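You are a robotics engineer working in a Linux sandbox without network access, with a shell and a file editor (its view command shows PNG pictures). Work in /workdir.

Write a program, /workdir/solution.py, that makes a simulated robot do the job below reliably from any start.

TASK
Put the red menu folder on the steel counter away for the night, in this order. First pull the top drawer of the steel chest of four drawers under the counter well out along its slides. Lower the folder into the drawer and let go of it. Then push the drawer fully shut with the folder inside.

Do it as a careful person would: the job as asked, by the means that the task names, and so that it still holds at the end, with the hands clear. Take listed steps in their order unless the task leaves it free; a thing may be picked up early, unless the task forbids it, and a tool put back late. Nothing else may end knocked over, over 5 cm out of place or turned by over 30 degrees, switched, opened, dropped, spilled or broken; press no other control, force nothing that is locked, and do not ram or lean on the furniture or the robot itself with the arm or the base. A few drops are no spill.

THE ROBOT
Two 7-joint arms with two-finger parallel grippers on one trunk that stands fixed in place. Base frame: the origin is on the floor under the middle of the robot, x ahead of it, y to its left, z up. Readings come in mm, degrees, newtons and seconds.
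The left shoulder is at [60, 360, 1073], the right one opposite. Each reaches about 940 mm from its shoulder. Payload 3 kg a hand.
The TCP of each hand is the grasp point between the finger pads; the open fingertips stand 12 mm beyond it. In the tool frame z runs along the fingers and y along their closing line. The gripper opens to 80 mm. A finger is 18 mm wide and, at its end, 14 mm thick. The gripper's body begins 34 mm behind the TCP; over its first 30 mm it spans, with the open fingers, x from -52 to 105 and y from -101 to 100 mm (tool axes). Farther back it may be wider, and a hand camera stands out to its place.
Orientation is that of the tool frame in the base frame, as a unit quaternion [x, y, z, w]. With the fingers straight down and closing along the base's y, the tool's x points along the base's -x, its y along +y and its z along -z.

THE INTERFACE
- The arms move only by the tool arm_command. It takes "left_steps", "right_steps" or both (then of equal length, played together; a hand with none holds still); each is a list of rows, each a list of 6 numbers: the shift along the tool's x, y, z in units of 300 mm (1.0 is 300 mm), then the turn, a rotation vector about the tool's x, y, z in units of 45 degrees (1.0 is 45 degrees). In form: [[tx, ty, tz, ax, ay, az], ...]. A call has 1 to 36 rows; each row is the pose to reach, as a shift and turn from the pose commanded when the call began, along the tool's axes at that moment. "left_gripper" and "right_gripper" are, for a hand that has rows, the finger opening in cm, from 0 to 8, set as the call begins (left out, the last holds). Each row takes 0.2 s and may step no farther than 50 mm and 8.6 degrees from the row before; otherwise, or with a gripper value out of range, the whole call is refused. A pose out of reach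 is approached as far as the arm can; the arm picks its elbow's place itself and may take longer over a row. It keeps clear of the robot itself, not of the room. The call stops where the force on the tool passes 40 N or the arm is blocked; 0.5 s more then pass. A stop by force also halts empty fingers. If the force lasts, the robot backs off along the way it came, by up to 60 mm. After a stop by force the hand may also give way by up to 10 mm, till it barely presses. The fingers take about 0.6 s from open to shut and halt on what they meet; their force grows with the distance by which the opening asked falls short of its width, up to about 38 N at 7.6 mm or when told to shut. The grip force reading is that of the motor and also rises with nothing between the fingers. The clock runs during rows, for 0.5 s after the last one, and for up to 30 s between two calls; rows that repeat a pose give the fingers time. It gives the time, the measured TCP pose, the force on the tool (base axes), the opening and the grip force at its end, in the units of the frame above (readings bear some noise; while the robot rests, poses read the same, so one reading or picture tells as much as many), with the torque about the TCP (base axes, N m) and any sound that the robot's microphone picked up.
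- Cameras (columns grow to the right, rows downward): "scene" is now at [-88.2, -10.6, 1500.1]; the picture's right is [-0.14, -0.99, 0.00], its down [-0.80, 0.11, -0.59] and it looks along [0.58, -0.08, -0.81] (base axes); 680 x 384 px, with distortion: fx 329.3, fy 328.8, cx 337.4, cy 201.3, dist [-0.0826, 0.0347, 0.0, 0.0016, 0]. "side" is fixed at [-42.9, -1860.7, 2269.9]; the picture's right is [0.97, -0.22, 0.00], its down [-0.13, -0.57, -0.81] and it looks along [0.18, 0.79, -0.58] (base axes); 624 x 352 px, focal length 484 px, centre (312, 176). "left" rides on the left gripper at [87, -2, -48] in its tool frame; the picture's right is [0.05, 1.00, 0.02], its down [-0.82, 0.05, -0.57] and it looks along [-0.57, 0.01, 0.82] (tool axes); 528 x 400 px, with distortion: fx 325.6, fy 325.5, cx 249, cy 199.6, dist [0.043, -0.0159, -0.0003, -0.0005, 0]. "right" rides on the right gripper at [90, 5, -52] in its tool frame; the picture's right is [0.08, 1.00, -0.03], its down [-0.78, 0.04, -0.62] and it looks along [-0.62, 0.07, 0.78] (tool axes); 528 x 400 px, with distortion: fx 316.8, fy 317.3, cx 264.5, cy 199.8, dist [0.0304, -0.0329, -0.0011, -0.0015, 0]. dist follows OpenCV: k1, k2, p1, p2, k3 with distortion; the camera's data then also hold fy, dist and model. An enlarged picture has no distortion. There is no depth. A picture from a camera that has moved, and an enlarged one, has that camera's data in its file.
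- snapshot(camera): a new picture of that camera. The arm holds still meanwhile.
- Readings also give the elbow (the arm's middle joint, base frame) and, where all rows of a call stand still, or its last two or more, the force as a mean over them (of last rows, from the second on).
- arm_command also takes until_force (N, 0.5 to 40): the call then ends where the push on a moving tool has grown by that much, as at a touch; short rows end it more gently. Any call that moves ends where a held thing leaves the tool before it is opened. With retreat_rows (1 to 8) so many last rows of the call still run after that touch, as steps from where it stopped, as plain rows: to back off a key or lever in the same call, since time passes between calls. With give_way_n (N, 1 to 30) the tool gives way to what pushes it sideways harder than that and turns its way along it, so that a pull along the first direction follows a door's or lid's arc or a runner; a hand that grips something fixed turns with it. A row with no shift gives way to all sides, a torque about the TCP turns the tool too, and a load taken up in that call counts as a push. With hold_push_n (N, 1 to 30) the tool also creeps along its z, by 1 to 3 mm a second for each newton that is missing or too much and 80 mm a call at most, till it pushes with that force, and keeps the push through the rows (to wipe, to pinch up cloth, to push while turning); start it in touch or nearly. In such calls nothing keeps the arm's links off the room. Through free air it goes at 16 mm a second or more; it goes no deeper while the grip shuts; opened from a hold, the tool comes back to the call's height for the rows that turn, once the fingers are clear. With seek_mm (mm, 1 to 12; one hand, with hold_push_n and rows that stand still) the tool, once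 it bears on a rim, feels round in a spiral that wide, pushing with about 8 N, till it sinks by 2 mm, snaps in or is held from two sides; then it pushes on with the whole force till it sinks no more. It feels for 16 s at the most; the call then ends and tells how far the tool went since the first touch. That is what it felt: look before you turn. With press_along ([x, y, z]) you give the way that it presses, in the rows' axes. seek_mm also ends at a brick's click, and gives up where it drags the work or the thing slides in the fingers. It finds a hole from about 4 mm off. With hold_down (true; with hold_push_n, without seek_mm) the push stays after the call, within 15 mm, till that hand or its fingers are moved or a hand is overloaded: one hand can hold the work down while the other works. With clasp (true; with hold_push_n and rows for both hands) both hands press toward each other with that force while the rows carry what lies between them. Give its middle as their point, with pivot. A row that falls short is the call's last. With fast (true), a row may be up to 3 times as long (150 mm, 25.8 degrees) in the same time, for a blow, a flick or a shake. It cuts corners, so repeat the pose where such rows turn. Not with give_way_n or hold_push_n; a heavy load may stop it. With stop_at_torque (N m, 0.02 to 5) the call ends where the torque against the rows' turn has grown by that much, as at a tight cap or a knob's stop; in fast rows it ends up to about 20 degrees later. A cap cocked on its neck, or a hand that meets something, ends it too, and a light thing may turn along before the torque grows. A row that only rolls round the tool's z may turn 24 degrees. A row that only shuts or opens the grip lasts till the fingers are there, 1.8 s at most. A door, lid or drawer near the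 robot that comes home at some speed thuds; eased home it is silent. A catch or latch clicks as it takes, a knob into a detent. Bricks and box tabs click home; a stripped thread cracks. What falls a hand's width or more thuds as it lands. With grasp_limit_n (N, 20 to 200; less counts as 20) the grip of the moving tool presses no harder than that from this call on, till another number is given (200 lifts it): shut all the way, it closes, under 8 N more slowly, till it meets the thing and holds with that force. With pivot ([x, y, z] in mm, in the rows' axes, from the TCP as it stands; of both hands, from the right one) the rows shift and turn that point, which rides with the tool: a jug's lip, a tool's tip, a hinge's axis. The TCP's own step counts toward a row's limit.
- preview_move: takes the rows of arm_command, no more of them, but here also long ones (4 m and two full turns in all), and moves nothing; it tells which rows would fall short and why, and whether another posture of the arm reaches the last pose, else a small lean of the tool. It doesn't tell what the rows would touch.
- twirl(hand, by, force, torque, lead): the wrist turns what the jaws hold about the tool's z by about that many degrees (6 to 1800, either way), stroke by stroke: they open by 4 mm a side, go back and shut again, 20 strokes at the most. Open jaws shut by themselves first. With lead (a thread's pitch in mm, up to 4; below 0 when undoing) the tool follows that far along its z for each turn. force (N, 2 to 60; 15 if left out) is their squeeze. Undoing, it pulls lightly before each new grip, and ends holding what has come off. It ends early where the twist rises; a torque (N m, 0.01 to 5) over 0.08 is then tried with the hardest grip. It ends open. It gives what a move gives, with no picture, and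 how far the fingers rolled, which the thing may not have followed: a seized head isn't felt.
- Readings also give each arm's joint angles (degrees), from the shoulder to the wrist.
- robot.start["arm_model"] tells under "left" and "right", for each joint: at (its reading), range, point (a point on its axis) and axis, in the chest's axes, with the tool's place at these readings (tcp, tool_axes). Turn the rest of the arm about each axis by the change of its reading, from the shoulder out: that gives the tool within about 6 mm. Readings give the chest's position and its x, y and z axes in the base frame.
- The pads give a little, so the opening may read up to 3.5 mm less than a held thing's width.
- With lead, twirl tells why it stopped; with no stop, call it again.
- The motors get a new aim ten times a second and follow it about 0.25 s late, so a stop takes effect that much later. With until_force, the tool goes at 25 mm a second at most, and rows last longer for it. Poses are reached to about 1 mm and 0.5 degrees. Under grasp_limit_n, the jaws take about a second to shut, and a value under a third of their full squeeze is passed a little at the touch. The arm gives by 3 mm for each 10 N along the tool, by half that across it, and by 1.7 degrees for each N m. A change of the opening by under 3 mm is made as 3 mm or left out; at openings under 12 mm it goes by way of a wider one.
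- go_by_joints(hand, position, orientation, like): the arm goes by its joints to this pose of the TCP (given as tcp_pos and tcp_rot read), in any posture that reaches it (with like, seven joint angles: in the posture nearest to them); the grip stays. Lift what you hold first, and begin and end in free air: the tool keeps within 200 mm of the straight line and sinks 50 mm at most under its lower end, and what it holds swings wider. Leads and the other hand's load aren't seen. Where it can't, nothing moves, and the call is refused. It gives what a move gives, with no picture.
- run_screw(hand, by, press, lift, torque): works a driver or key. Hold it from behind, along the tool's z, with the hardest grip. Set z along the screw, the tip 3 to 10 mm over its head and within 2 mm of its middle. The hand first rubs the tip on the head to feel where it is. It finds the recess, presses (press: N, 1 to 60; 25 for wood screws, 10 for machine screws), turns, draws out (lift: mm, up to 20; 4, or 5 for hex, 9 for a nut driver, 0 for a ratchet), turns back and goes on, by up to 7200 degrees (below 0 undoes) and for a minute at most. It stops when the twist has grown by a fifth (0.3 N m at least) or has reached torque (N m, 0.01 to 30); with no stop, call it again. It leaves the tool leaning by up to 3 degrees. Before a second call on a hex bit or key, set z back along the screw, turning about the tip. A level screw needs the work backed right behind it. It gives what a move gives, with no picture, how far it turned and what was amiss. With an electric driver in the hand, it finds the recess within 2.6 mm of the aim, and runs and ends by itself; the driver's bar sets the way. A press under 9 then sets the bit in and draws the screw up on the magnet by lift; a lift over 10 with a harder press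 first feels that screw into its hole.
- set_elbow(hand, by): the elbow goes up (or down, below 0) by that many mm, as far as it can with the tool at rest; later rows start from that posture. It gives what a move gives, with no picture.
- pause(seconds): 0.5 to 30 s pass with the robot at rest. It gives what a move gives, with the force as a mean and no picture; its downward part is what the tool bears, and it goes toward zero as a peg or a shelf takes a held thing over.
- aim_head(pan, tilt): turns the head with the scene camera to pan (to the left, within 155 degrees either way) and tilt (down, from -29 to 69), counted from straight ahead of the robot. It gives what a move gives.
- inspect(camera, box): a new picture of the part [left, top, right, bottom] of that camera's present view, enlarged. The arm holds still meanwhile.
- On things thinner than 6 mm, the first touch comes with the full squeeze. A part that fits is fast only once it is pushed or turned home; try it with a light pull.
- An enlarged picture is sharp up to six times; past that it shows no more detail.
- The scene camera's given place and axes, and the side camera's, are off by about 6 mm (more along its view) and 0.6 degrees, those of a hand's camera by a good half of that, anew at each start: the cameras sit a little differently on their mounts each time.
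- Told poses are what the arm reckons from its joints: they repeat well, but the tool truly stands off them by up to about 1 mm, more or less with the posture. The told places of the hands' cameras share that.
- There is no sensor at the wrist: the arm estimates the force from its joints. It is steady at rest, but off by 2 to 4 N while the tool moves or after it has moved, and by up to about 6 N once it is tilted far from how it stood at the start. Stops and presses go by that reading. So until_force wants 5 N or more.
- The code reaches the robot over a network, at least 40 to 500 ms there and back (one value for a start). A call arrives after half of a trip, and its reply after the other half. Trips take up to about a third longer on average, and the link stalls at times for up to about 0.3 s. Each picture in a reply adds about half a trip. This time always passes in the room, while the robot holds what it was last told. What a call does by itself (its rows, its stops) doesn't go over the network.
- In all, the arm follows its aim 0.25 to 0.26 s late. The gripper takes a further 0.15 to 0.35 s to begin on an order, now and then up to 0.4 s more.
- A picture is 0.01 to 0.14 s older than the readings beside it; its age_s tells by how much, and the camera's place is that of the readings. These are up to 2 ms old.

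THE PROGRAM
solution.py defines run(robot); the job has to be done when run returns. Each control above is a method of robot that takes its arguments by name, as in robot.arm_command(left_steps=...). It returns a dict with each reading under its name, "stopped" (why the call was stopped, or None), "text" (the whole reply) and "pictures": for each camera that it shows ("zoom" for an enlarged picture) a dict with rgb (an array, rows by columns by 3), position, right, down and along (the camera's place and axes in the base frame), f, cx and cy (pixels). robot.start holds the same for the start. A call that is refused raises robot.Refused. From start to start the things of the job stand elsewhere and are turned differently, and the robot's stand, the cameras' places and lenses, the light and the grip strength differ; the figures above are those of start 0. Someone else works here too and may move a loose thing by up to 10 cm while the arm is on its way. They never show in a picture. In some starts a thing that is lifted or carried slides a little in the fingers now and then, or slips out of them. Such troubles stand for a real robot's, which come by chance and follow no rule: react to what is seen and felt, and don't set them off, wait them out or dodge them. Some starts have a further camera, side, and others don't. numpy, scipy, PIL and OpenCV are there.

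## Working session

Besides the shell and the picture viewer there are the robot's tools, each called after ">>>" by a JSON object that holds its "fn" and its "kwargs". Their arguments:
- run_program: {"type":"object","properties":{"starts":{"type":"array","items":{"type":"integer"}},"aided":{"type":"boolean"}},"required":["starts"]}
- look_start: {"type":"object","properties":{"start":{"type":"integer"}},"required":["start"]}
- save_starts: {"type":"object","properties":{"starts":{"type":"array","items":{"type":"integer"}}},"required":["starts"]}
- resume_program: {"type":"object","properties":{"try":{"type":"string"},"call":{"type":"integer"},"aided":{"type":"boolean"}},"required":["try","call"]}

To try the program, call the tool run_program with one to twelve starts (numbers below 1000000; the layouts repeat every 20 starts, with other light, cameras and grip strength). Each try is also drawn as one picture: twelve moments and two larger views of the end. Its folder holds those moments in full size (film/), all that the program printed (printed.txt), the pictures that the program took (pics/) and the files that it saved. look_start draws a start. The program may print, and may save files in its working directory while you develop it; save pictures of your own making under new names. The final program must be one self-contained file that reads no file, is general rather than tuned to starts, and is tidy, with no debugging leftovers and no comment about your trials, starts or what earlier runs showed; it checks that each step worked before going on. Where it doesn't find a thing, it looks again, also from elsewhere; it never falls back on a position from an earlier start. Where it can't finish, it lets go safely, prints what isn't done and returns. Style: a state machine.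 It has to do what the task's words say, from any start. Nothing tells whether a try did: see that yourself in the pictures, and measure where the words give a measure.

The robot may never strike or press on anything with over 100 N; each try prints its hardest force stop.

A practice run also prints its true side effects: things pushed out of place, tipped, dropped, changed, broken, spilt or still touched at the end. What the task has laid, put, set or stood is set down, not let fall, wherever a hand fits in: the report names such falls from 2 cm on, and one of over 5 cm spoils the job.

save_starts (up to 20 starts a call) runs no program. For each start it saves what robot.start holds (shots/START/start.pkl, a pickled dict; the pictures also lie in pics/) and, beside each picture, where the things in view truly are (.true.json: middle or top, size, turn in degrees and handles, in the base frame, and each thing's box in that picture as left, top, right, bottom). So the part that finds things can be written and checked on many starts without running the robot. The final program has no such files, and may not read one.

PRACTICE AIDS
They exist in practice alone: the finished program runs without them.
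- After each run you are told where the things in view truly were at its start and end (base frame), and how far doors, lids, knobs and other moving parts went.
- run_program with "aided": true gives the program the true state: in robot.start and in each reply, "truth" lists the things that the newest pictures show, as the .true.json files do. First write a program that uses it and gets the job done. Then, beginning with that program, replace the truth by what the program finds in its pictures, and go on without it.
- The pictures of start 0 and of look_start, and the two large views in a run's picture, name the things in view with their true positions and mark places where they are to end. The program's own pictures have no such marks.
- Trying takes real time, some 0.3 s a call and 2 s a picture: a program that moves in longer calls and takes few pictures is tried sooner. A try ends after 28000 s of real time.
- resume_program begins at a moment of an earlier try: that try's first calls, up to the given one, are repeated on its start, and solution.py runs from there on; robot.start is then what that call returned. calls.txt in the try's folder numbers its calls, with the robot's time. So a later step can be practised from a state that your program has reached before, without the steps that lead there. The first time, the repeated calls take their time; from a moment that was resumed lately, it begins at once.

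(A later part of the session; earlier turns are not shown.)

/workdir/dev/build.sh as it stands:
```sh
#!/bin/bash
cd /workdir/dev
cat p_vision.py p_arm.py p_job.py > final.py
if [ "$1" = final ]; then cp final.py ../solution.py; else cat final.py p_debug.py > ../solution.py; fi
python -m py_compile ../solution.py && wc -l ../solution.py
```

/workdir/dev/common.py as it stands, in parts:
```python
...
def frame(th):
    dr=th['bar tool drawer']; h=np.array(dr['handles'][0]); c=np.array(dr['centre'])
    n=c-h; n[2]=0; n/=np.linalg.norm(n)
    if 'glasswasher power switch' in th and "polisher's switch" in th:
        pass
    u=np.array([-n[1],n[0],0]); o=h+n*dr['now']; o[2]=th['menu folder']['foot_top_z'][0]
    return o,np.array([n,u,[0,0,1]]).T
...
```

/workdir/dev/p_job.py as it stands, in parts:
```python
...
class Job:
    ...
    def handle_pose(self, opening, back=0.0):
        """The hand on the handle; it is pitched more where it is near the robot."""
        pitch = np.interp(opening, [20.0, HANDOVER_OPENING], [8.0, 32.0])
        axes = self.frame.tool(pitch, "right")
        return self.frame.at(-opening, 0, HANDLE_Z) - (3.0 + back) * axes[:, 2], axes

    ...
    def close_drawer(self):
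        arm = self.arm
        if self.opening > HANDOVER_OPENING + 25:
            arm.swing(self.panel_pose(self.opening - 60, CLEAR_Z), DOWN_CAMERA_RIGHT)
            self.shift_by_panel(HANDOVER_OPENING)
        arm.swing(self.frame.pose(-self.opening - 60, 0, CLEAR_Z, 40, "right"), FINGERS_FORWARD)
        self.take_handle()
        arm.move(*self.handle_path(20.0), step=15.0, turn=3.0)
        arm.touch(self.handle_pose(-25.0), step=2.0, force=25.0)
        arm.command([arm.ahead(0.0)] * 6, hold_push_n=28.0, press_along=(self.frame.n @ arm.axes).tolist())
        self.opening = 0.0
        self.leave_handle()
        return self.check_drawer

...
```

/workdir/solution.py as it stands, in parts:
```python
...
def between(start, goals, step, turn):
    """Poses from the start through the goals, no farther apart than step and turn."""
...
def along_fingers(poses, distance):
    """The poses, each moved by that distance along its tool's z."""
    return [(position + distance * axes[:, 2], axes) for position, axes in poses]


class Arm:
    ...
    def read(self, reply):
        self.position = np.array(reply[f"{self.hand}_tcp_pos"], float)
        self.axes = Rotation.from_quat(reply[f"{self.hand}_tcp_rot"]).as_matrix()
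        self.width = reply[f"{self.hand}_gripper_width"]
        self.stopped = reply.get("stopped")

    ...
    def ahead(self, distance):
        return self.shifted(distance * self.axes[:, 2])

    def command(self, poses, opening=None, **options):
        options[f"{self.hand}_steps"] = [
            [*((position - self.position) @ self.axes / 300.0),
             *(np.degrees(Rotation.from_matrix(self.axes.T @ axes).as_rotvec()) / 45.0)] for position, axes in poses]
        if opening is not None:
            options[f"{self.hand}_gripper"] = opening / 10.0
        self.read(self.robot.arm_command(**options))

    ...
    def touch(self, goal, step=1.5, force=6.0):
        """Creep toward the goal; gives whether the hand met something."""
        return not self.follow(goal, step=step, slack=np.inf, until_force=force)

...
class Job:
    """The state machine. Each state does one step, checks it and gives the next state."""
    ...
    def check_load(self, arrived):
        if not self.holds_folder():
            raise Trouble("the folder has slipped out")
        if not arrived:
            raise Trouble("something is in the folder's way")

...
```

View /workdir/runs/047_start117/film.png

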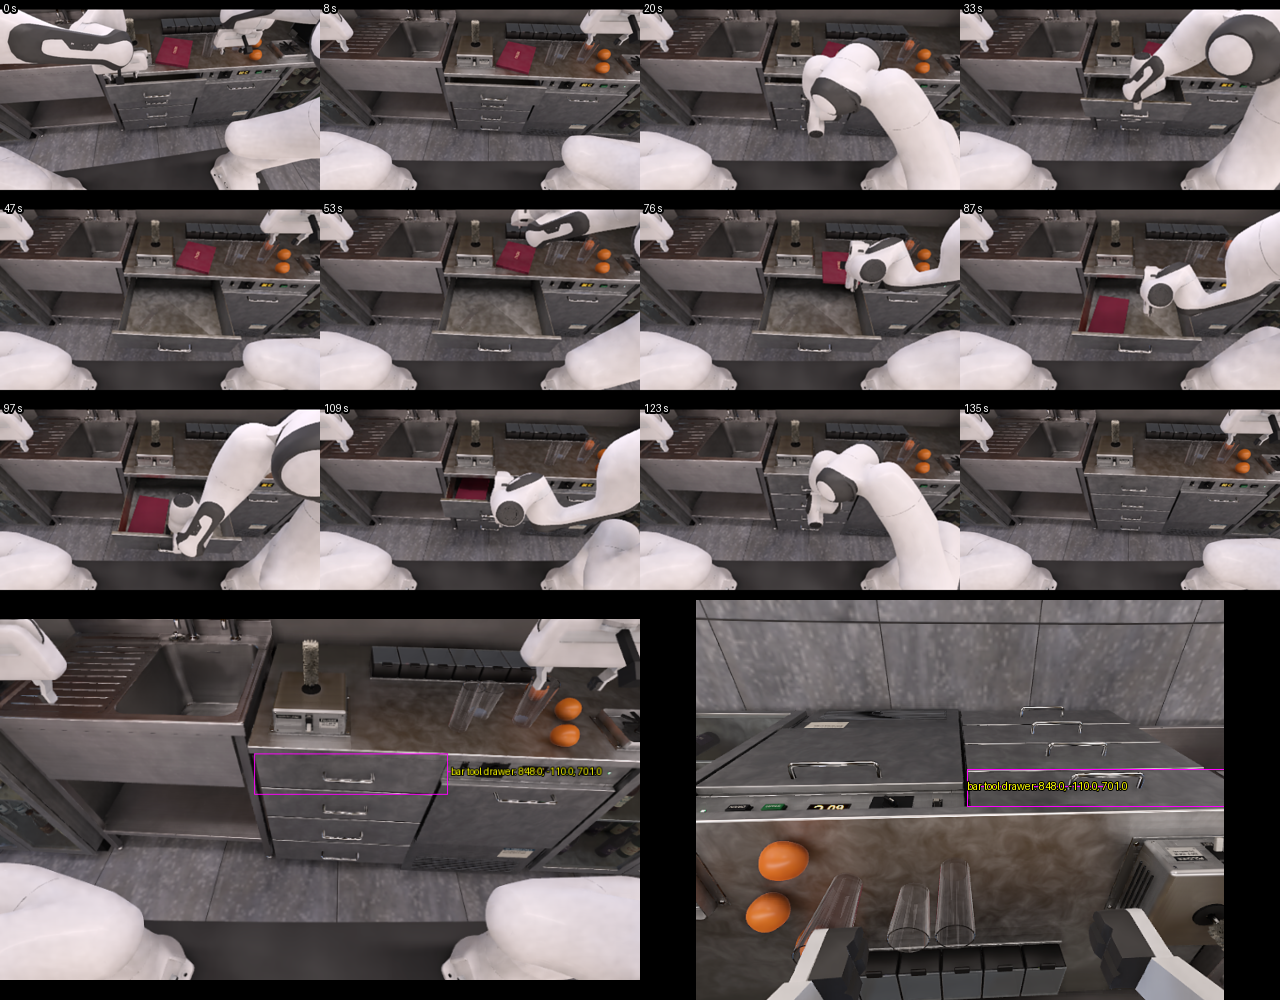

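```bash
cd /workdir && mkdir -p dev/good2 && cp dev/p_vision.py dev/p_arm.py dev/p_job.py solution.py dev/good2/ && cut -c1-260 runs/047_start117/calls.txt | sed -n 38,56p; ls runs/047_start117/pics | grep png | tr '\n' ' '; for s in 112 118 120; do echo == $s; grep -n -i "stop\|40 N\|passed" runs/047_start$s/calls.txt | cut -c1-240; done
```

```text
38 75.5 s go_by_joints
39 75.6 s snapshot
40 77.9 s arm_command
41 79.7 s arm_command
42 79.8 s snapshot
43 81.7 s arm_command
44 83.2 s arm_command
45 87.1 s arm_command
46 88.5 s arm_command
47 90.8 s go_by_joints
48 90.9 s snapshot
49 93.0 s go_by_joints
50 94.9 s arm_command
51 97.2 s arm_command
52 99.4 s arm_command
53 102.8 s arm_command
54 104.8 s arm_command
55 106.6 s arm_command
56 109.5 s go_by_joints
000_left.png 000_right.png 000_scene.png 000_side.png 005_scene.png 008_right.png 011_right.png 031_scene.png 035_right.png 037_right.png 046_right.png 050_right.png 053_right.png 061_scene.png 085_right.png == 112
== 118
== 120
```

```bash
cd /workdir/dev && ./build.sh && cat >> ../solution.py <<'E'

def _carry(self, *goals):
    self.route += along_fingers(goals, -self.grip_depth)
    arm = self.arm
    for pose in between((arm.position, arm.axes), goals, 30., 5.5):
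        arm.command([pose])
        if arm.stopped: break
    self.check_load(not arm.stopped)
Job.carry = _carry
E
python -m py_compile ../solution.py; cd ..; python - <<'E'
from PIL import Image
ims=[Image.open(f'runs/047_start117/pics/{n}.png') for n in ('046_right','053_right','061_scene')]
W=sum(i.width for i in ims); o=Image.new('RGB',(W,400)); x=0
for i in ims: o.paste(i,(x,0)); x+=i.width
o.save('/tmp/v.png')
E
```

```text
996 ../solution.py
```

View /tmp/v.png

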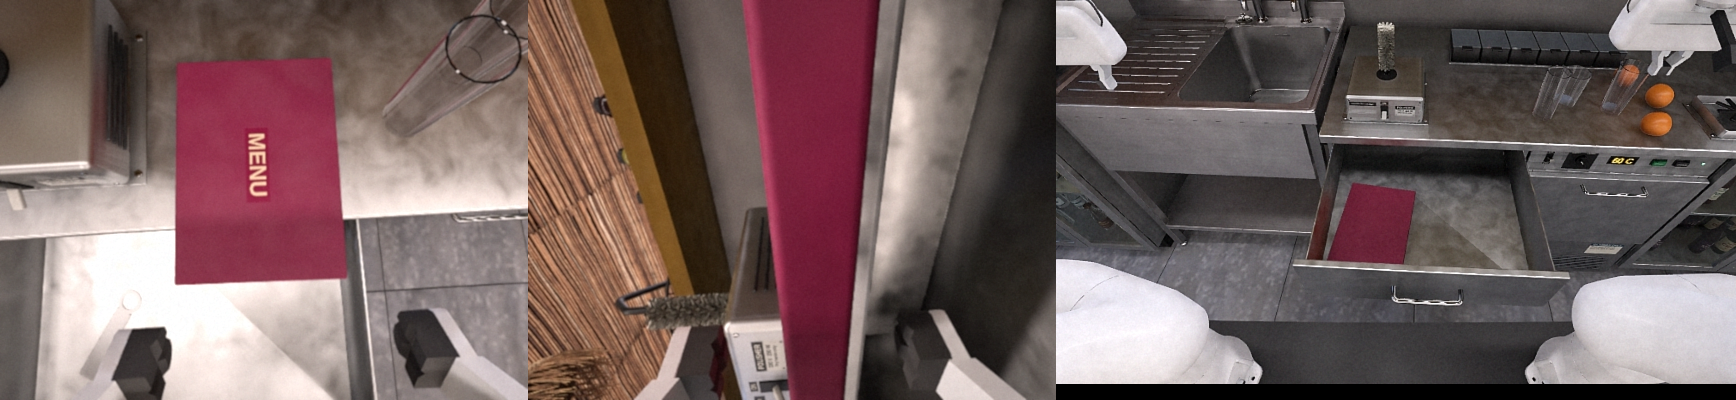

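>>> {"fn": "run_program", "kwargs": {"starts": [117,112,118,120], "aided": true}}

```text
start 117: the program ran to its end; ended at 156 s after 94 calls; force stops 0; side effects: none; picture: runs/048_start117/film.png
truly, at the start (base frame, mm): bar tool drawer middle [771.0, -106.0, 701.0], slid to 76.9 (shut 0.0, open 484.0); menu folder middle [799.0, -250.0, 867.0], turned 158.0 degrees; highball glass middle [740.0, -448.0, 929.0], turned -131.0 degrees; polisher's switch middle [678.0, 29.0, 899.0], turned to -0.0 degrees (shut 0.0, open 50.0); glasswasher power switch middle [642.0, -478.0, 764.0], turned to 50.0 degrees (shut 0.0, open 50.0); tumbler middle [805.0, -538.0, 909.0], turned -153.0 degrees; glasswasher programme dial middle [642.0, -578.0, 757.0], turned to -0.0 degrees (shut 0.0, open 90.0); beer glass middle [763.0, -667.0, 932.0], turned 157.0 degrees; orange middle [657.0, -739.0, 891.0], turned 84.0 degrees; polishing brush middle [803.0, 22.0, 1030.0], turned to 0.0 degrees (shut 0.0, open 360.0)
truly, at the end (base frame, mm): bar tool drawer middle [848.0, -110.0, 701.0], slid to -0.0 (shut 0.0, open 484.0); menu folder middle [902.0, -158.0, 664.0], turned 177.0 degrees
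truly, parts that move: bar tool drawer slides from 0 (shut) to 484 (open) mm: 76.9 at the start, -0 to 402.2 on the way, -0 at the end; polisher's switch turns from 0 (shut) to 50 (open) degrees: -0 at the start, -0 to -0 on the way, -0 at the end; glasswasher power switch turns from 0 (shut) to 50 (open) degrees: 50 at the start, 50 to 50 on the way, 50 at the end; glasswasher programme dial turns from 0 (shut) to 90 (open) degrees: -0 at the start, -0 to -0 on the way, -0 at the end; polishing brush turns from 0 (shut) to 360 (open) degrees: 0 at the start, 0 to 0 on the way, 0 at the end; coaster drawer slides from 0 (shut) to 484 (open) mm: 0 at the start, 0 to 0 on the way, 0 at the end; lid of the olive well turns from 0 (shut) to 95 (open) degrees: -0 at the start, -0 to -0 on the way, -0 at the end; lid of the cherry well turns from 0 (shut) to 95 (open) degrees: -0 at the start, -0 to -0 on the way, -0 at the end
Setback in lay_folder: the folder has slipped out
Not done as asked: the folder slipped into the drawer before it was laid down.

start 112: the program ran to its end; ended at 209 s after 102 calls; force stops 0; side effects: none; picture: runs/048_start112/film.png
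truly, at the start (base frame, mm): bar tool drawer middle [834.0, 141.0, 699.0], slid to 56.1 (shut 0.0, open 484.0); menu folder middle [884.0, 22.0, 865.0], turned 6.0 degrees; highball glass middle [761.0, -237.0, 928.0], turned -83.0 degrees; tumbler middle [857.0, -258.0, 908.0], turned 129.0 degrees; glasswasher power switch middle [725.0, -244.0, 762.0], turned to 50.0 degrees (shut 0.0, open 50.0); beer glass middle [807.0, -405.0, 930.0], turned -171.0 degrees; polisher's switch middle [705.0, 263.0, 898.0], turned to -0.0 degrees (shut 0.0, open 50.0); glasswasher programme dial middle [736.0, -344.0, 755.0], turned to 0.0 degrees (shut 0.0, open 90.0); polishing brush middle [830.0, 271.0, 1029.0], turned to 0.0 degrees (shut 0.0, open 360.0)
truly, at the end (base frame, mm): bar tool drawer middle [889.0, 144.0, 699.0], slid to -0.0 (shut 0.0, open 484.0); menu folder middle [1063.0, 114.0, 663.0], turned 4.0 degrees
truly, parts that move: bar tool drawer slides from 0 (shut) to 484 (open) mm: 56.1 at the start, -0 to 402.2 on the way, -0 at the end; glasswasher power switch turns from 0 (shut) to 50 (open) degrees: 50 at the start, 50 to 50 on the way, 50 at the end; polisher's switch turns from 0 (shut) to 50 (open) degrees: -0 at the start, -0 to -0 on the way, -0 at the end; glasswasher programme dial turns from 0 (shut) to 90 (open) degrees: 0 at the start, 0 to 0 on the way, 0 at the end; polishing brush turns from 0 (shut) to 360 (open) degrees: 0 at the start, 0 to 0 on the way, 0 at the end; coaster drawer slides from 0 (shut) to 484 (open) mm: 0 at the start, 0 to 0 on the way, 0 at the end; lid of the olive well turns from 0 (shut) to 95 (open) degrees: -0 at the start, -0 to -0 on the way, -0 at the end; lid of the cherry well turns from 0 (shut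) to 95 (open) degrees: -0 at the start, -0 to -0 on the way, -0 at the end

start 118: the program ran to its end; ended at 171 s after 101 calls; force stops 2, the hardest at 42 N; side effects: none; picture: runs/048_start118/film.png
truly, at the start (base frame, mm): bar tool drawer middle [913.0, 3.0, 702.0], slid to 0.0 (shut 0.0, open 484.0); menu folder middle [842.0, -96.0, 868.0], turned 1.0 degrees; polisher's switch middle [734.0, 131.0, 901.0], turned to -0.0 degrees (shut 0.0, open 50.0); highball glass middle [796.0, -410.0, 930.0], turned -168.0 degrees; polishing brush middle [860.0, 133.0, 1032.0], turned to 0.0 degrees (shut 0.0, open 360.0); beer glass middle [778.0, -528.0, 933.0], turned 101.0 degrees; glasswasher power switch middle [731.0, -377.0, 765.0], turned to 50.0 degrees (shut 0.0, open 50.0); glasswasher programme dial middle [738.0, -477.0, 758.0], turned to -0.0 degrees (shut 0.0, open 90.0); orange middle [765.0, -632.0, 892.0], turned 136.0 degrees; tumbler middle [941.0, -393.0, 910.0], turned 103.0 degrees
truly, at the end (base frame, mm): bar tool drawer middle [913.0, 3.0, 702.0], slid to -0.0 (shut 0.0, open 484.0); menu folder middle [1083.0, -39.0, 666.0], turned 1.0 degrees
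truly, parts that move: bar tool drawer slides from 0 (shut) to 484 (open) mm: 0 at the start, 0 to 400.3 on the way, -0 at the end; polisher's switch turns from 0 (shut) to 50 (open) degrees: -0 at the start, -0 to -0 on the way, -0 at the end; polishing brush turns from 0 (shut) to 360 (open) degrees: 0 at the start, 0 to 0 on the way, 0 at the end; glasswasher power switch turns from 0 (shut) to 50 (open) degrees: 50 at the start, 50 to 50 on the way, 50 at the end; glasswasher programme dial turns from 0 (shut) to 90 (open) degrees: -0 at the start, -0 to -0 on the way, -0 at the end; coaster drawer slides from 0 (shut) to 484 (open) mm: 0 at the start, 0 to 0 on the way, 0 at the end; cloth drawer slides from 0 (shut) to 484 (open) mm: 0 at the start, 0 to 0 on the way, 0 at the end; lid of the olive well turns from 0 (shut) to 95 (open) degrees: -0 at the start, -0 to -0 on the way, -0 at the end

start 120: the program ran to its end; ended at 188 s after 101 calls; force stops 0; side effects: none; picture: runs/048_start120/film.png
truly, at the start (base frame, mm): bar tool drawer middle [827.0, 85.0, 704.0], slid to 26.9 (shut 0.0, open 484.0); menu folder middle [761.0, -19.0, 871.0], turned 5.0 degrees; polisher's switch middle [667.0, 203.0, 903.0], turned to -0.0 degrees (shut 0.0, open 50.0); highball glass middle [736.0, -253.0, 933.0], turned -79.0 degrees; polishing brush middle [792.0, 213.0, 1034.0], turned to 0.0 degrees (shut 0.0, open 360.0); tumbler middle [820.0, -296.0, 913.0], turned 130.0 degrees; beer glass middle [762.0, -413.0, 935.0], turned 77.0 degrees; glasswasher power switch middle [698.0, -304.0, 767.0], turned to 50.0 degrees (shut 0.0, open 50.0)
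truly, at the end (base frame, mm): bar tool drawer middle [854.0, 87.0, 704.0], slid to -0.0 (shut 0.0, open 484.0); menu folder middle [1065.0, 125.0, 668.0], turned 4.0 degrees
truly, parts that move: bar tool drawer slides from 0 (shut) to 484 (open) mm: 26.9 at the start, -0 to 400.4 on the way, -0 at the end; polisher's switch turns from 0 (shut) to 50 (open) degrees: -0 at the start, -0 to -0 on the way, -0 at the end; polishing brush turns from 0 (shut) to 360 (open) degrees: 0 at the start, 0 to 0 on the way, 0 at the end; glasswasher power switch turns from 0 (shut) to 50 (open) degrees: 50 at the start, 50 to 50 on the way, 50 at the end; glasswasher programme dial turns from 0 (shut) to 90 (open) degrees: -0 at the start, -0 to -0 on the way, -0 at the end; coaster drawer slides from 0 (shut) to 484 (open) mm: 0 at the start, 0 to 0 on the way, 0 at the end; lid of the olive well turns from 0 (shut) to 95 (open) degrees: -0 at the start, -0 to -0 on the way, -0 at the end; lid of the cherry well turns from 0 (shut) to 95 (open) degrees: -0 at the start, -0 to -0 on the way, -0 at the end
```

```bash
cd /workdir && (cd dev && ./build.sh final); sed -n '/STATE lower_folder/,/STATE take_stock/p' runs/048_start117/log.txt | sed 's/q \[[^]]*\]//' | cut -c1-230; for s in 112 118 120; do echo == $s; grep -n "row [0-9]" runs/048_start$s/log.txt | sed 's/q \[[^]]*\]//' | cut -c1-260; done; sed -n '/STATE slide_folder/,/STATE find_folder/p' runs/048_start118/log.txt | sed 's/q \[[^]]*\]//' | cut -c1-230
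```

```text
914 ../solution.py
STATE lower_folder
   45 t84 R  1 [ -35.3 -139.8   22.8] pitch 1 F [-1.   2.4 -5.1] w 20.5 g 42.4     | in tool [ -1.   0. 110.] tilt 1 foot 9 D401.8
   46 t85 R  1 [ -55.8 -139.6   37. ] pitch 3 F [ 0.7 -0.2 -3.5] w 20.5 g 42.1     | in tool [ -0.   0. 111.] tilt 3 foot 11 D401.8
   47 t86 R  1 [ -75.8 -139.1   53.7] pitch 7 F [-0.9  1.  -4.4] w 20.5 g 42.3     | in tool [ -1.   1. 111.] tilt 7 foot 12 D401.8
   48 t87 R  1 [ -97.7 -138.    68.2] pitch 10 F [-0.9  2.3 -5.9] w 20.5 g 42.0     | in tool [ -1.  -0. 110.] tilt 10 foot 11 D401.8
   49 t88 R  1 [-118.1 -139.2   84.6] pitch 14 F [-0.1  0.5 -4. ] w 20.5 g 42.1     | in tool [ -0.   1. 111.] tilt 14 foot 11 D401.8
   50 t88 R  1 [-139.  -137.6  104.9] pitch 20 F [ 0.   1.7 -4.9] w 20.5 g 41.7     | in tool [ -0.   1. 110.] tilt 20 foot 10 D401.8
   51 t89 R  1 [-159.3 -138.1  125.7] pitch 24 F [-1.3  0.4 -5.1] w 20.5 g 42.1     | in tool [ -1.   1. 111.] tilt 24 foot 11 D401.8
   52 t90 R  1 [-180.5 -137.   148.4] pitch 30 F [-0.8  1.3 -4.7] w 20.5 g 42.3     | in tool [ -1.   1. 111.] tilt 30 foot 12 D401.8
   53 t91 R  1 [-190.5 -113.5  155.6] pitch 33 F [ 0.   1.1 -3.2] w 20.5 g 41.8     | in tool [ -1.   0. 111.] tilt 33 foot 9 D401.8
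   54 t92 R  1 [-200.9  -88.8  162.7] pitch 35 F [ 0.1  1.2 -3.6] w 20.5 g 42.2     | in tool [ -1.   0. 111.] tilt 35 foot 10 D401.8
   55 t93 R  1 [-211.9  -64.6  173.2] pitch 38 F [ 0.3 -0.5 -4.1] w 20.5 g 41.5     | in tool [ -1.   1. 111.] tilt 38 foot 9 D401.8
   56 t93 R  1 [-220.   -41.2  179. ] pitch 40 F [-0.8 -0.2 -4.1] w 20.5 g 42.4     | in tool [ -1.   0. 111.] tilt 40 foot 8 D401.8
   57 t94 R  1 [-216.2  -40.7  153.1] pitch 42 F [-1.   0.3 -3.4] w 20.5 g 42.2     | in tool [ -1.   1. 110.] tilt 42 foot -24 D401.8
   58 t95 R  1 [-209.5  -40.5  124.6] pitch 43 F [-0.5 -0.  -3.5] w 20.5 g 41.9     | in tool [ -1.   0. 111.] tilt 43 foot -57 D401.8
   59 t96 R  1 [-205.3  -40.2   96.8] pitch 45 F [-0.2 -0.  -3.2] w 20.5 g 42.1     | in tool [ -0.   0. 111.] tilt 45 foot -90 D401.8
   60 t97 R  1 [-200.3  -40.8   68.9] pitch 46 F [-1.3  1.  -3.9] w 20.5 g 42.1     | in tool [ -1.   0. 111.] tilt 47 foot -123 D401.8
   61 t98 R  1 [-193.8  -40.7   40.4] pitch 48 F [-0.8  1.2 -2.8] w 20.5 g 42.2     | in tool [ -1.   1. 110.] tilt 49 foot -157 D401.8
   62 t98 R  1 [-189.2  -40.6   12.8] pitch 50 F [-1.7  1.6 -2.9] w 20.5 g 41.4     | in tool [ -0.   0. 111.] tilt 50 foot -189 D401.8
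   63 t100 R  3 [-188.1  -40.4   -1.3] pitch 50 F [ 0.2 -0.7 -3.6] w 20.5 g 42.2  {'until_force': 10.0}   | in tool [ -0.   0. 111.] tilt 50 foot -203 D401.8
STATE shorten_grip
   64 t101 R  3 [-187.9  -40.7   -1.6] pitch 50 F [-0.7 -0.  -2.7] w 27.5 g 0.8  {'right_gripper': 2.75}   | in tool [  0.   2. 112.] tilt 49 foot -203 D401.7
   65 t102 R  3 [-194.2  -40.5    6. ] pitch 50 F [-1.8  0.1 -1. ] w 27.5 g 0.1     | in tool [ -1.   2. 121.] tilt 49 foot -203 D401.7
   66 snapshot {'camera': 'right'}  folder [-118.   -39.1  -88.6] yaw -0 tilt 49 size [284.0, 204.0, 20.0] drawer 401.7 opener [-173.  151.] 59
  => grip depth 22.158209108461847
   67 t104 R  6 [-207.   -40.6   20.9] pitch 50 F [-1.   0.3 -1.9] w 27.5 g 0.4     | in tool [ -1.   2. 141.] tilt 49 foot -203 D401.7
   68 snapshot {'camera': 'right'}  folder [-118.   -39.1  -88.6] yaw -0 tilt 49 size [284.0, 204.0, 20.0] drawer 401.7 opener [-173.  151.] 59
  => grip depth 1.1734457701388057
   69 t106 R  3 [-206.9  -40.7   20.8] pitch 50 F [-1.9 -0.7 -1.2] w 20.2 g 42.3  {'right_gripper': 0.0}   | in tool [ -1.  -0. 141.] tilt 50 foot -203 D401.6
STATE lay_folder
   70 t107 R  1 [-206.7  -40.7   35. ] pitch 50 F [ 0.7  0.2 -3.8] w 20.2 g 42.7     | in tool [ -1.  -1. 142.] tilt 50 foot -191 D401.6
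   71 t108 R  1 [-191.5  -40.4   18.5] pitch 45 F [-0.3  0.3  0.1] w 0.0 g 32.4   row 1 (right hand): the held thing left the tool; the commanded pose is no ['heard: thud'] | in tool [  6.  97. 196.] tilt 2 foot -203 D402.1
STATE recover
   72 t110 R  7 [-192.5  -40.5  201.1] pitch 45 F [ 0.3 -0.5 -1.6] w 0.0 g 32.6     | in tool [  6. 229. 328.] tilt 0 foot -203 D402.2
   73 go_by_joints   folder [-119.7  -45.1 -192.6] yaw -0 tilt 0 size [284.0, 204.0, 20.0] drawer 402.2
STATE take_stock
== 112
44:   31 t74 R 13 [ 169.8 -154.    36.9] pitch 66 F [-0.7 -2.3  1.4] w 79.5 g 0.1  {'until_force': 6.0} row 11 (right hand): the force on the tool changed by as much as was asked  
121:   95 t195 R 23 [  -4.2   -2.1 -131. ] pitch 8 F [-2.1 -3.2  0.8] w 11.9 g 25.1  {'until_force': 25.0} row 17 (right hand): the force on the tool changed by as much as was asked  D-0.0
== 118
44:   31 t62 R 13 [ 108.3 -135.7   35.2] pitch 75 F [ 3.2 -0.5  0.5] w 79.9 g 0.0  {'until_force': 6.0} row 12 (right hand): the force on the tool changed by as much as was asked  
120:   94 t158 R 23 [  -1.4   -8.  -132.5] pitch 8 F [1.1 0.8 1.2] w 11.9 g 21.8  {'until_force': 25.0} row 17 (right hand): the force on the tool passed its limit at 42 N (the r  D0.0
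121:   95 t160 R  6 [   3.8   -6.6 -133.1] pitch 8 F [ 1.  -0.  -0.9] w 11.9 g 22.0  {'hold_push_n': 28.0} row 6 (right hand): the force on the tool passed its limit at 40 N (the re  D-0.0
== 120
44:   31 t68 R 14 [  75.4 -133.8   35.4] pitch 75 F [-1.6  0.   1.1] w 79.9 g 0.1  {'until_force': 6.0} row 11 (right hand): the force on the tool changed by as much as was asked  
120:   94 t175 R 23 [  -1.7   -0.5 -131.8] pitch 8 F [-2.5  3.8 -1.3] w 11.8 g 30.9  {'until_force': 25.0} row 17 (right hand): the force on the tool changed by as much as was asked  D-0.0
STATE slide_folder
   28 t58 R  6 [ 108.  -135.5  111.3] pitch 75 F [ 1.5 -0.  -0.2] w 79.9 g 0.1     
   29 snapshot {'camera': 'right'}  folder [152.7 -98.   10.4] yaw 0 tilt 0 size [292.0, 201.0, 21.0] drawer 400.3
   30 t59 R  2 [ 108.9 -136.5   44.6] pitch 75 F [ 0.5 -0.2  1.1] w 79.9 g 0.1     
   31 t62 R 13 [ 108.3 -135.7   35.2] pitch 75 F [ 3.2 -0.5  0.5] w 79.9 g 0.0  {'until_force': 6.0} row 12 (right hand): the force on the tool changed by as much as was asked  
   32 t63 R  3 [ 108.6 -135.4   35.2] pitch 75 F [-0.5  0.7  9.1] w 79.8 g 0.0  {'hold_push_n': 10.0}   
   33 t67 R 16 [  38.7 -145.4   35.2] pitch 75 F [ 5.5  0.8 10.2] w 79.9 g 0.2  {'hold_push_n': 10.0}   
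   34 t68 R  3 [  37.4 -145.8  128.5] pitch 75 F [ 1.7  1.3 -0.5] w 79.9 g 0.0     
STATE find_folder
```

```bash
cd /workdir; sed -n '/STATE take_folder/,/STATE take_stock/p' runs/048_start120/log.txt | sed 's/q \[[^]]*\]//' | cut -c1-200
```

```text
STATE take_folder
   37 t77 R  4 [-101.  -104.7  271.3] pitch 70 F [-0.9  0.2 -0.6] w 79.9 g 0.1     | in tool [ 88.   1. 309.] tilt 0 foot 0 D400.2
   38 go_by_joints   folder [  87.1 -105.4   11.4] yaw 0 tilt 0 size [299.0, 200.0, 20.0] drawer 400.2
   39 snapshot {'camera': 'right'}  folder [  87.1 -105.4   11.4] yaw 0 tilt 0 size [299.0, 200.0, 20.0] drawer 400.2
   40 t85 R  8 [ -93.5 -104.2   10.9] pitch -0 F [-2.4  1.9 -2.5] w 59.9 g 0.1  {'right_gripper': 6.0}   | in tool [  3.  -0. 181.] tilt 0 foot 0 D400.2
   41 t87 R  4 [ -62.7 -104.9   10.8] pitch 0 F [-3.   2.6 -2.8] w 59.9 g 0.0  {'until_force': 10.0}   | in tool [  1.  -1. 150.] tilt 0 foot 0 D400.2
   42 snapshot {'camera': 'right'}  folder [  87.1 -105.4   11.4] yaw 0 tilt 0 size [299.0, 200.0, 20.0] drawer 400.2 opener [-155.  212.] -90
  => grip depth -1.99035719913239
   43 t89 R  4 [ -30.4 -105.2   10.6] pitch 0 F [-1.5  1.3 -2.5] w 59.9 g 0.1  {'until_force': 10.0}   | in tool [  1.  -1. 117.] tilt 0 foot 0 D400.2
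   44 t91 R  3 [ -30.6 -105.2   10.9] pitch 0 F [-2.9  0.2 -0.5] w 20.4 g 30.6  {'right_gripper': 0.0}   | in tool [  1.  -1. 118.] tilt 0 foot 0 D400.2
STATE lower_folder
   45 t92 R  1 [ -30.4 -105.4   22.4] pitch 0 F [-1.7  0.8 -4.8] w 20.4 g 31.1     | in tool [  1.   0. 117.] tilt 0 foot 9 D400.2
   46 t93 R  1 [ -54.  -105.    38.7] pitch 4 F [-1.1  2.6 -5.2] w 20.4 g 31.1     | in tool [  1.  -0. 117.] tilt 4 foot 10 D400.2
   47 t94 R  1 [ -75.5 -104.8   54.9] pitch 7 F [-1.9  2.  -6.3] w 20.4 g 31.1     | in tool [  2.   1. 117.] tilt 7 foot 12 D400.2
   48 t95 R  1 [-100.  -104.9   70.8] pitch 11 F [-2.   1.5 -5.1] w 20.4 g 31.5     | in tool [  1.  -1. 118.] tilt 11 foot 11 D400.2
   49 t96 R  1 [-122.3 -104.3   86.8] pitch 14 F [-1.4  1.  -5.6] w 20.4 g 30.8     | in tool [  1.   0. 118.] tilt 14 foot 12 D400.2
   50 t97 R  1 [-139.8 -104.9  104.6] pitch 18 F [-2.3  0.9 -4.4] w 20.4 g 30.9     | in tool [  1.  -0. 117.] tilt 18 foot 11 D400.2
   51 t98 R  1 [-156.7 -104.8  121.6] pitch 22 F [-2.9  0.2 -5.4] w 20.4 g 31.2     | in tool [  1.  -0. 117.] tilt 22 foot 10 D400.2
   52 t99 R  1 [-174.3 -104.9  137.4] pitch 26 F [-2.5  0.2 -5.6] w 20.4 g 31.0     | in tool [  2.  -0. 117.] tilt 26 foot 11 D400.2
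   53 t100 R  1 [-191.9 -105.3  155.2] pitch 30 F [-3.1  0.7 -5.3] w 20.4 g 30.8     | in tool [  1.   0. 117.] tilt 30 foot 12 D400.2
   54 t101 R  1 [-205.7  -83.2  167.3] pitch 33 F [-2.4  0.6 -5.4] w 20.4 g 31.3     | in tool [  1.   1. 117.] tilt 33 foot 11 D400.2
   55 t102 R  1 [-216.7  -61.1  178.2] pitch 37 F [-3.1  1.  -5.1] w 20.4 g 31.2     | in tool [  2.  -0. 117.] tilt 37 foot 10 D400.2
   56 t103 R  1 [-230.8  -40.7  189.7] pitch 40 F [-1.3 -0.7 -4.4] w 20.4 g 31.4     | in tool [  1.   1. 117.] tilt 40 foot 8 D400.2
   57 t104 R  1 [-225.2  -38.8  163.2] pitch 42 F [-2.   0.7 -3.2] w 20.4 g 31.0     | in tool [  1.   1. 117.] tilt 42 foot -24 D400.2
   58 t105 R  1 [-218.8  -40.1  135.4] pitch 43 F [-3.   0.4 -3.5] w 20.4 g 31.1     | in tool [  1.   1. 118.] tilt 43 foot -56 D400.2
   59 t106 R  1 [-213.3  -40.3  107. ] pitch 45 F [-2.5  0.2 -3. ] w 20.4 g 31.2     | in tool [  0.   0. 118.] tilt 45 foot -91 D400.2
   60 t107 R  1 [-207.9  -39.1   80.9] pitch 46 F [-1.3  1.6 -2.5] w 20.4 g 30.8     | in tool [  1.   1. 117.] tilt 47 foot -121 D400.2
   61 t108 R  1 [-201.6  -40.    53. ] pitch 48 F [-1.8  0.9 -3.3] w 20.4 g 30.9     | in tool [  1.   1. 117.] tilt 49 foot -155 D400.2
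   62 t109 R  1 [-195.9  -40.5   24.2] pitch 50 F [-1.6  0.7 -2.3] w 20.4 g 31.3     | in tool [  1.   0. 117.] tilt 50 foot -188 D400.2
   63 t110 R  3 [-196.3  -39.4    9.8] pitch 50 F [-1.5  0.1 -2.2] w 20.4 g 31.3  {'until_force': 10.0}   | in tool [  1.   1. 117.] tilt 50 foot -202 D400.2
STATE shorten_grip
   64 t112 R  3 [-196.4  -39.4    9.7] pitch 50 F [-1.9  0.4 -0.7] w 27.8 g 0.7  {'right_gripper': 2.7399999999999998}   | in tool [  1.   2. 117.] tilt 49 foot -202 D400.2
   65 t113 R  3 [-203.2  -39.3   18. ] pitch 50 F [-2.6  0.2 -1.1] w 27.8 g 0.4     | in tool [  1.   2. 128.] tilt 49 foot -202 D400.2
   66 snapshot {'camera': 'right'}  folder [-122.4  -40.5  -81.6] yaw -1 tilt 49 size [299.0, 200.0, 20.0] drawer 400.2 opener [-155.  212.] -90
  => grip depth 22.12548491402464
   67 t116 R  6 [-216.1  -39.5   33.4] pitch 50 F [-2.4 -0.  -1.5] w 27.8 g 0.3     | in tool [  1.   2. 148.] tilt 49 foot -202 D400.2
   68 snapshot {'camera': 'right'}  folder [-122.4  -40.5  -81.6] yaw -1 tilt 49 size [299.0, 200.0, 20.0] drawer 400.2 opener [-155.  212.] -90
  => grip depth 1.9098855753045658
   69 t118 R  3 [-216.1  -39.4   33.3] pitch 50 F [-1.9  0.4 -0.5] w 20.4 g 31.2  {'right_gripper': 0.0}   | in tool [  1.  -0. 149.] tilt 50 foot -202 D400.1
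STATE lay_folder
   70 t119 R  1 [-213.5  -40.2   46.2] pitch 51 F [-1.9  0.2 -2.6] w 20.4 g 30.7     | in tool [  1.  -0. 149.] tilt 50 foot -191 D400.1
   71 t120 R  1 [-195.7  -39.5   29.8] pitch 45 F [-2.6  0.4 -3. ] w 20.4 g 31.4     | in tool [  1.   0. 148.] tilt 45 foot -191 D400.1
   72 t121 R  1 [-176.1  -39.3   12.3] pitch 40 F [-1.9 -0.1 -2.8] w 20.4 g 31.5     | in tool [  1.   1. 149.] tilt 41 foot -191 D400.1
   73 t122 R  1 [-157.4  -40.4   -5.2] pitch 36 F [-3.2  0.9 -3.4] w 20.4 g 31.6     | in tool [  0.   1. 149.] tilt 36 foot -189 D400.1
   74 t123 R  1 [-138.6  -39.4  -23. ] pitch 31 F [-2.6  1.6 -3.1] w 20.4 g 31.3     | in tool [  2.   0. 149.] tilt 31 foot -188 D400.1
   75 t125 R  7 [-118.1  -40.3  -48.7] pitch 27 F [-2.4  1.6 -2.5] w 20.4 g 31.5  {'until_force': 10.0}   | in tool [  1.   1. 148.] tilt 27 foot -196 D400.1
   76 t126 R  2 [-119.2  -40.   -58. ] pitch 27 F [-1.4  0.7 -3.4] w 20.4 g 31.3  {'until_force': 10.0}   | in tool [  2.  -0. 149.] tilt 27 foot -202 D400.1
STATE release_folder
   77 t128 R  3 [-118.7  -39.7  -57.9] pitch 27 F [-1.1  1.1 -2.3] w 79.9 g 0.0  {'right_gripper': 8.0}   | in tool [  1.  15. 149.] tilt 21 foot -202 D400.1
   78 t135 R 29 [-157.5  -39.4 -152.1] pitch 51 F [-1.2 -0.3 -0.7] w 79.9 g 0.1     | in tool [ -60. -127.  155.] tilt 0 foot -202 D400.1
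   79 t137 R  8 [-155.4  -40.8   97.4] pitch 70 F [-1.5  1.1  0. ] w 79.9 g 0.0     | in tool [-61. -86. 338.] tilt 0 foot -202 D400.1
   80 go_by_joints   folder [  39.    20.8 -191.6] yaw -1 tilt 0 size [299.0, 200.0, 20.0] drawer 400.1
STATE take_stock
```

```bash
cd /workdir/dev && python - <<'E'
s=open('p_job.py').read()
old='''        arm.touch(self.handle_pose(-25.0), step=2.0, force=25.0)
        arm.command([arm.ahead(0.0)] * 6, hold_push_n=28.0, press_along=(self.frame.n @ arm.axes).tolist())
'''
new='''        arm.touch(self.handle_pose(-25.0), force=15.0)
        for push in (14.0, 26.0):
            arm.command([arm.ahead(0.0)] * 6, hold_push_n=push, press_along=(self.frame.n @ arm.axes).tolist())
'''
assert old in s
open('p_job.py','w').write(s.replace(old,new))
E
./build.sh final; diff good2/solution.py ../solution.py
```

```text
915 ../solution.py
845,846c845,847
<         arm.touch(self.handle_pose(-25.0), step=2.0, force=25.0)
<         arm.command([arm.ahead(0.0)] * 6, hold_push_n=28.0, press_along=(self.frame.n @ arm.axes).tolist())
---
>         arm.touch(self.handle_pose(-25.0), force=15.0)
>         for push in (14.0, 26.0):
>             arm.command([arm.ahead(0.0)] * 6, hold_push_n=push, press_along=(self.frame.n @ arm.axes).tolist())
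```

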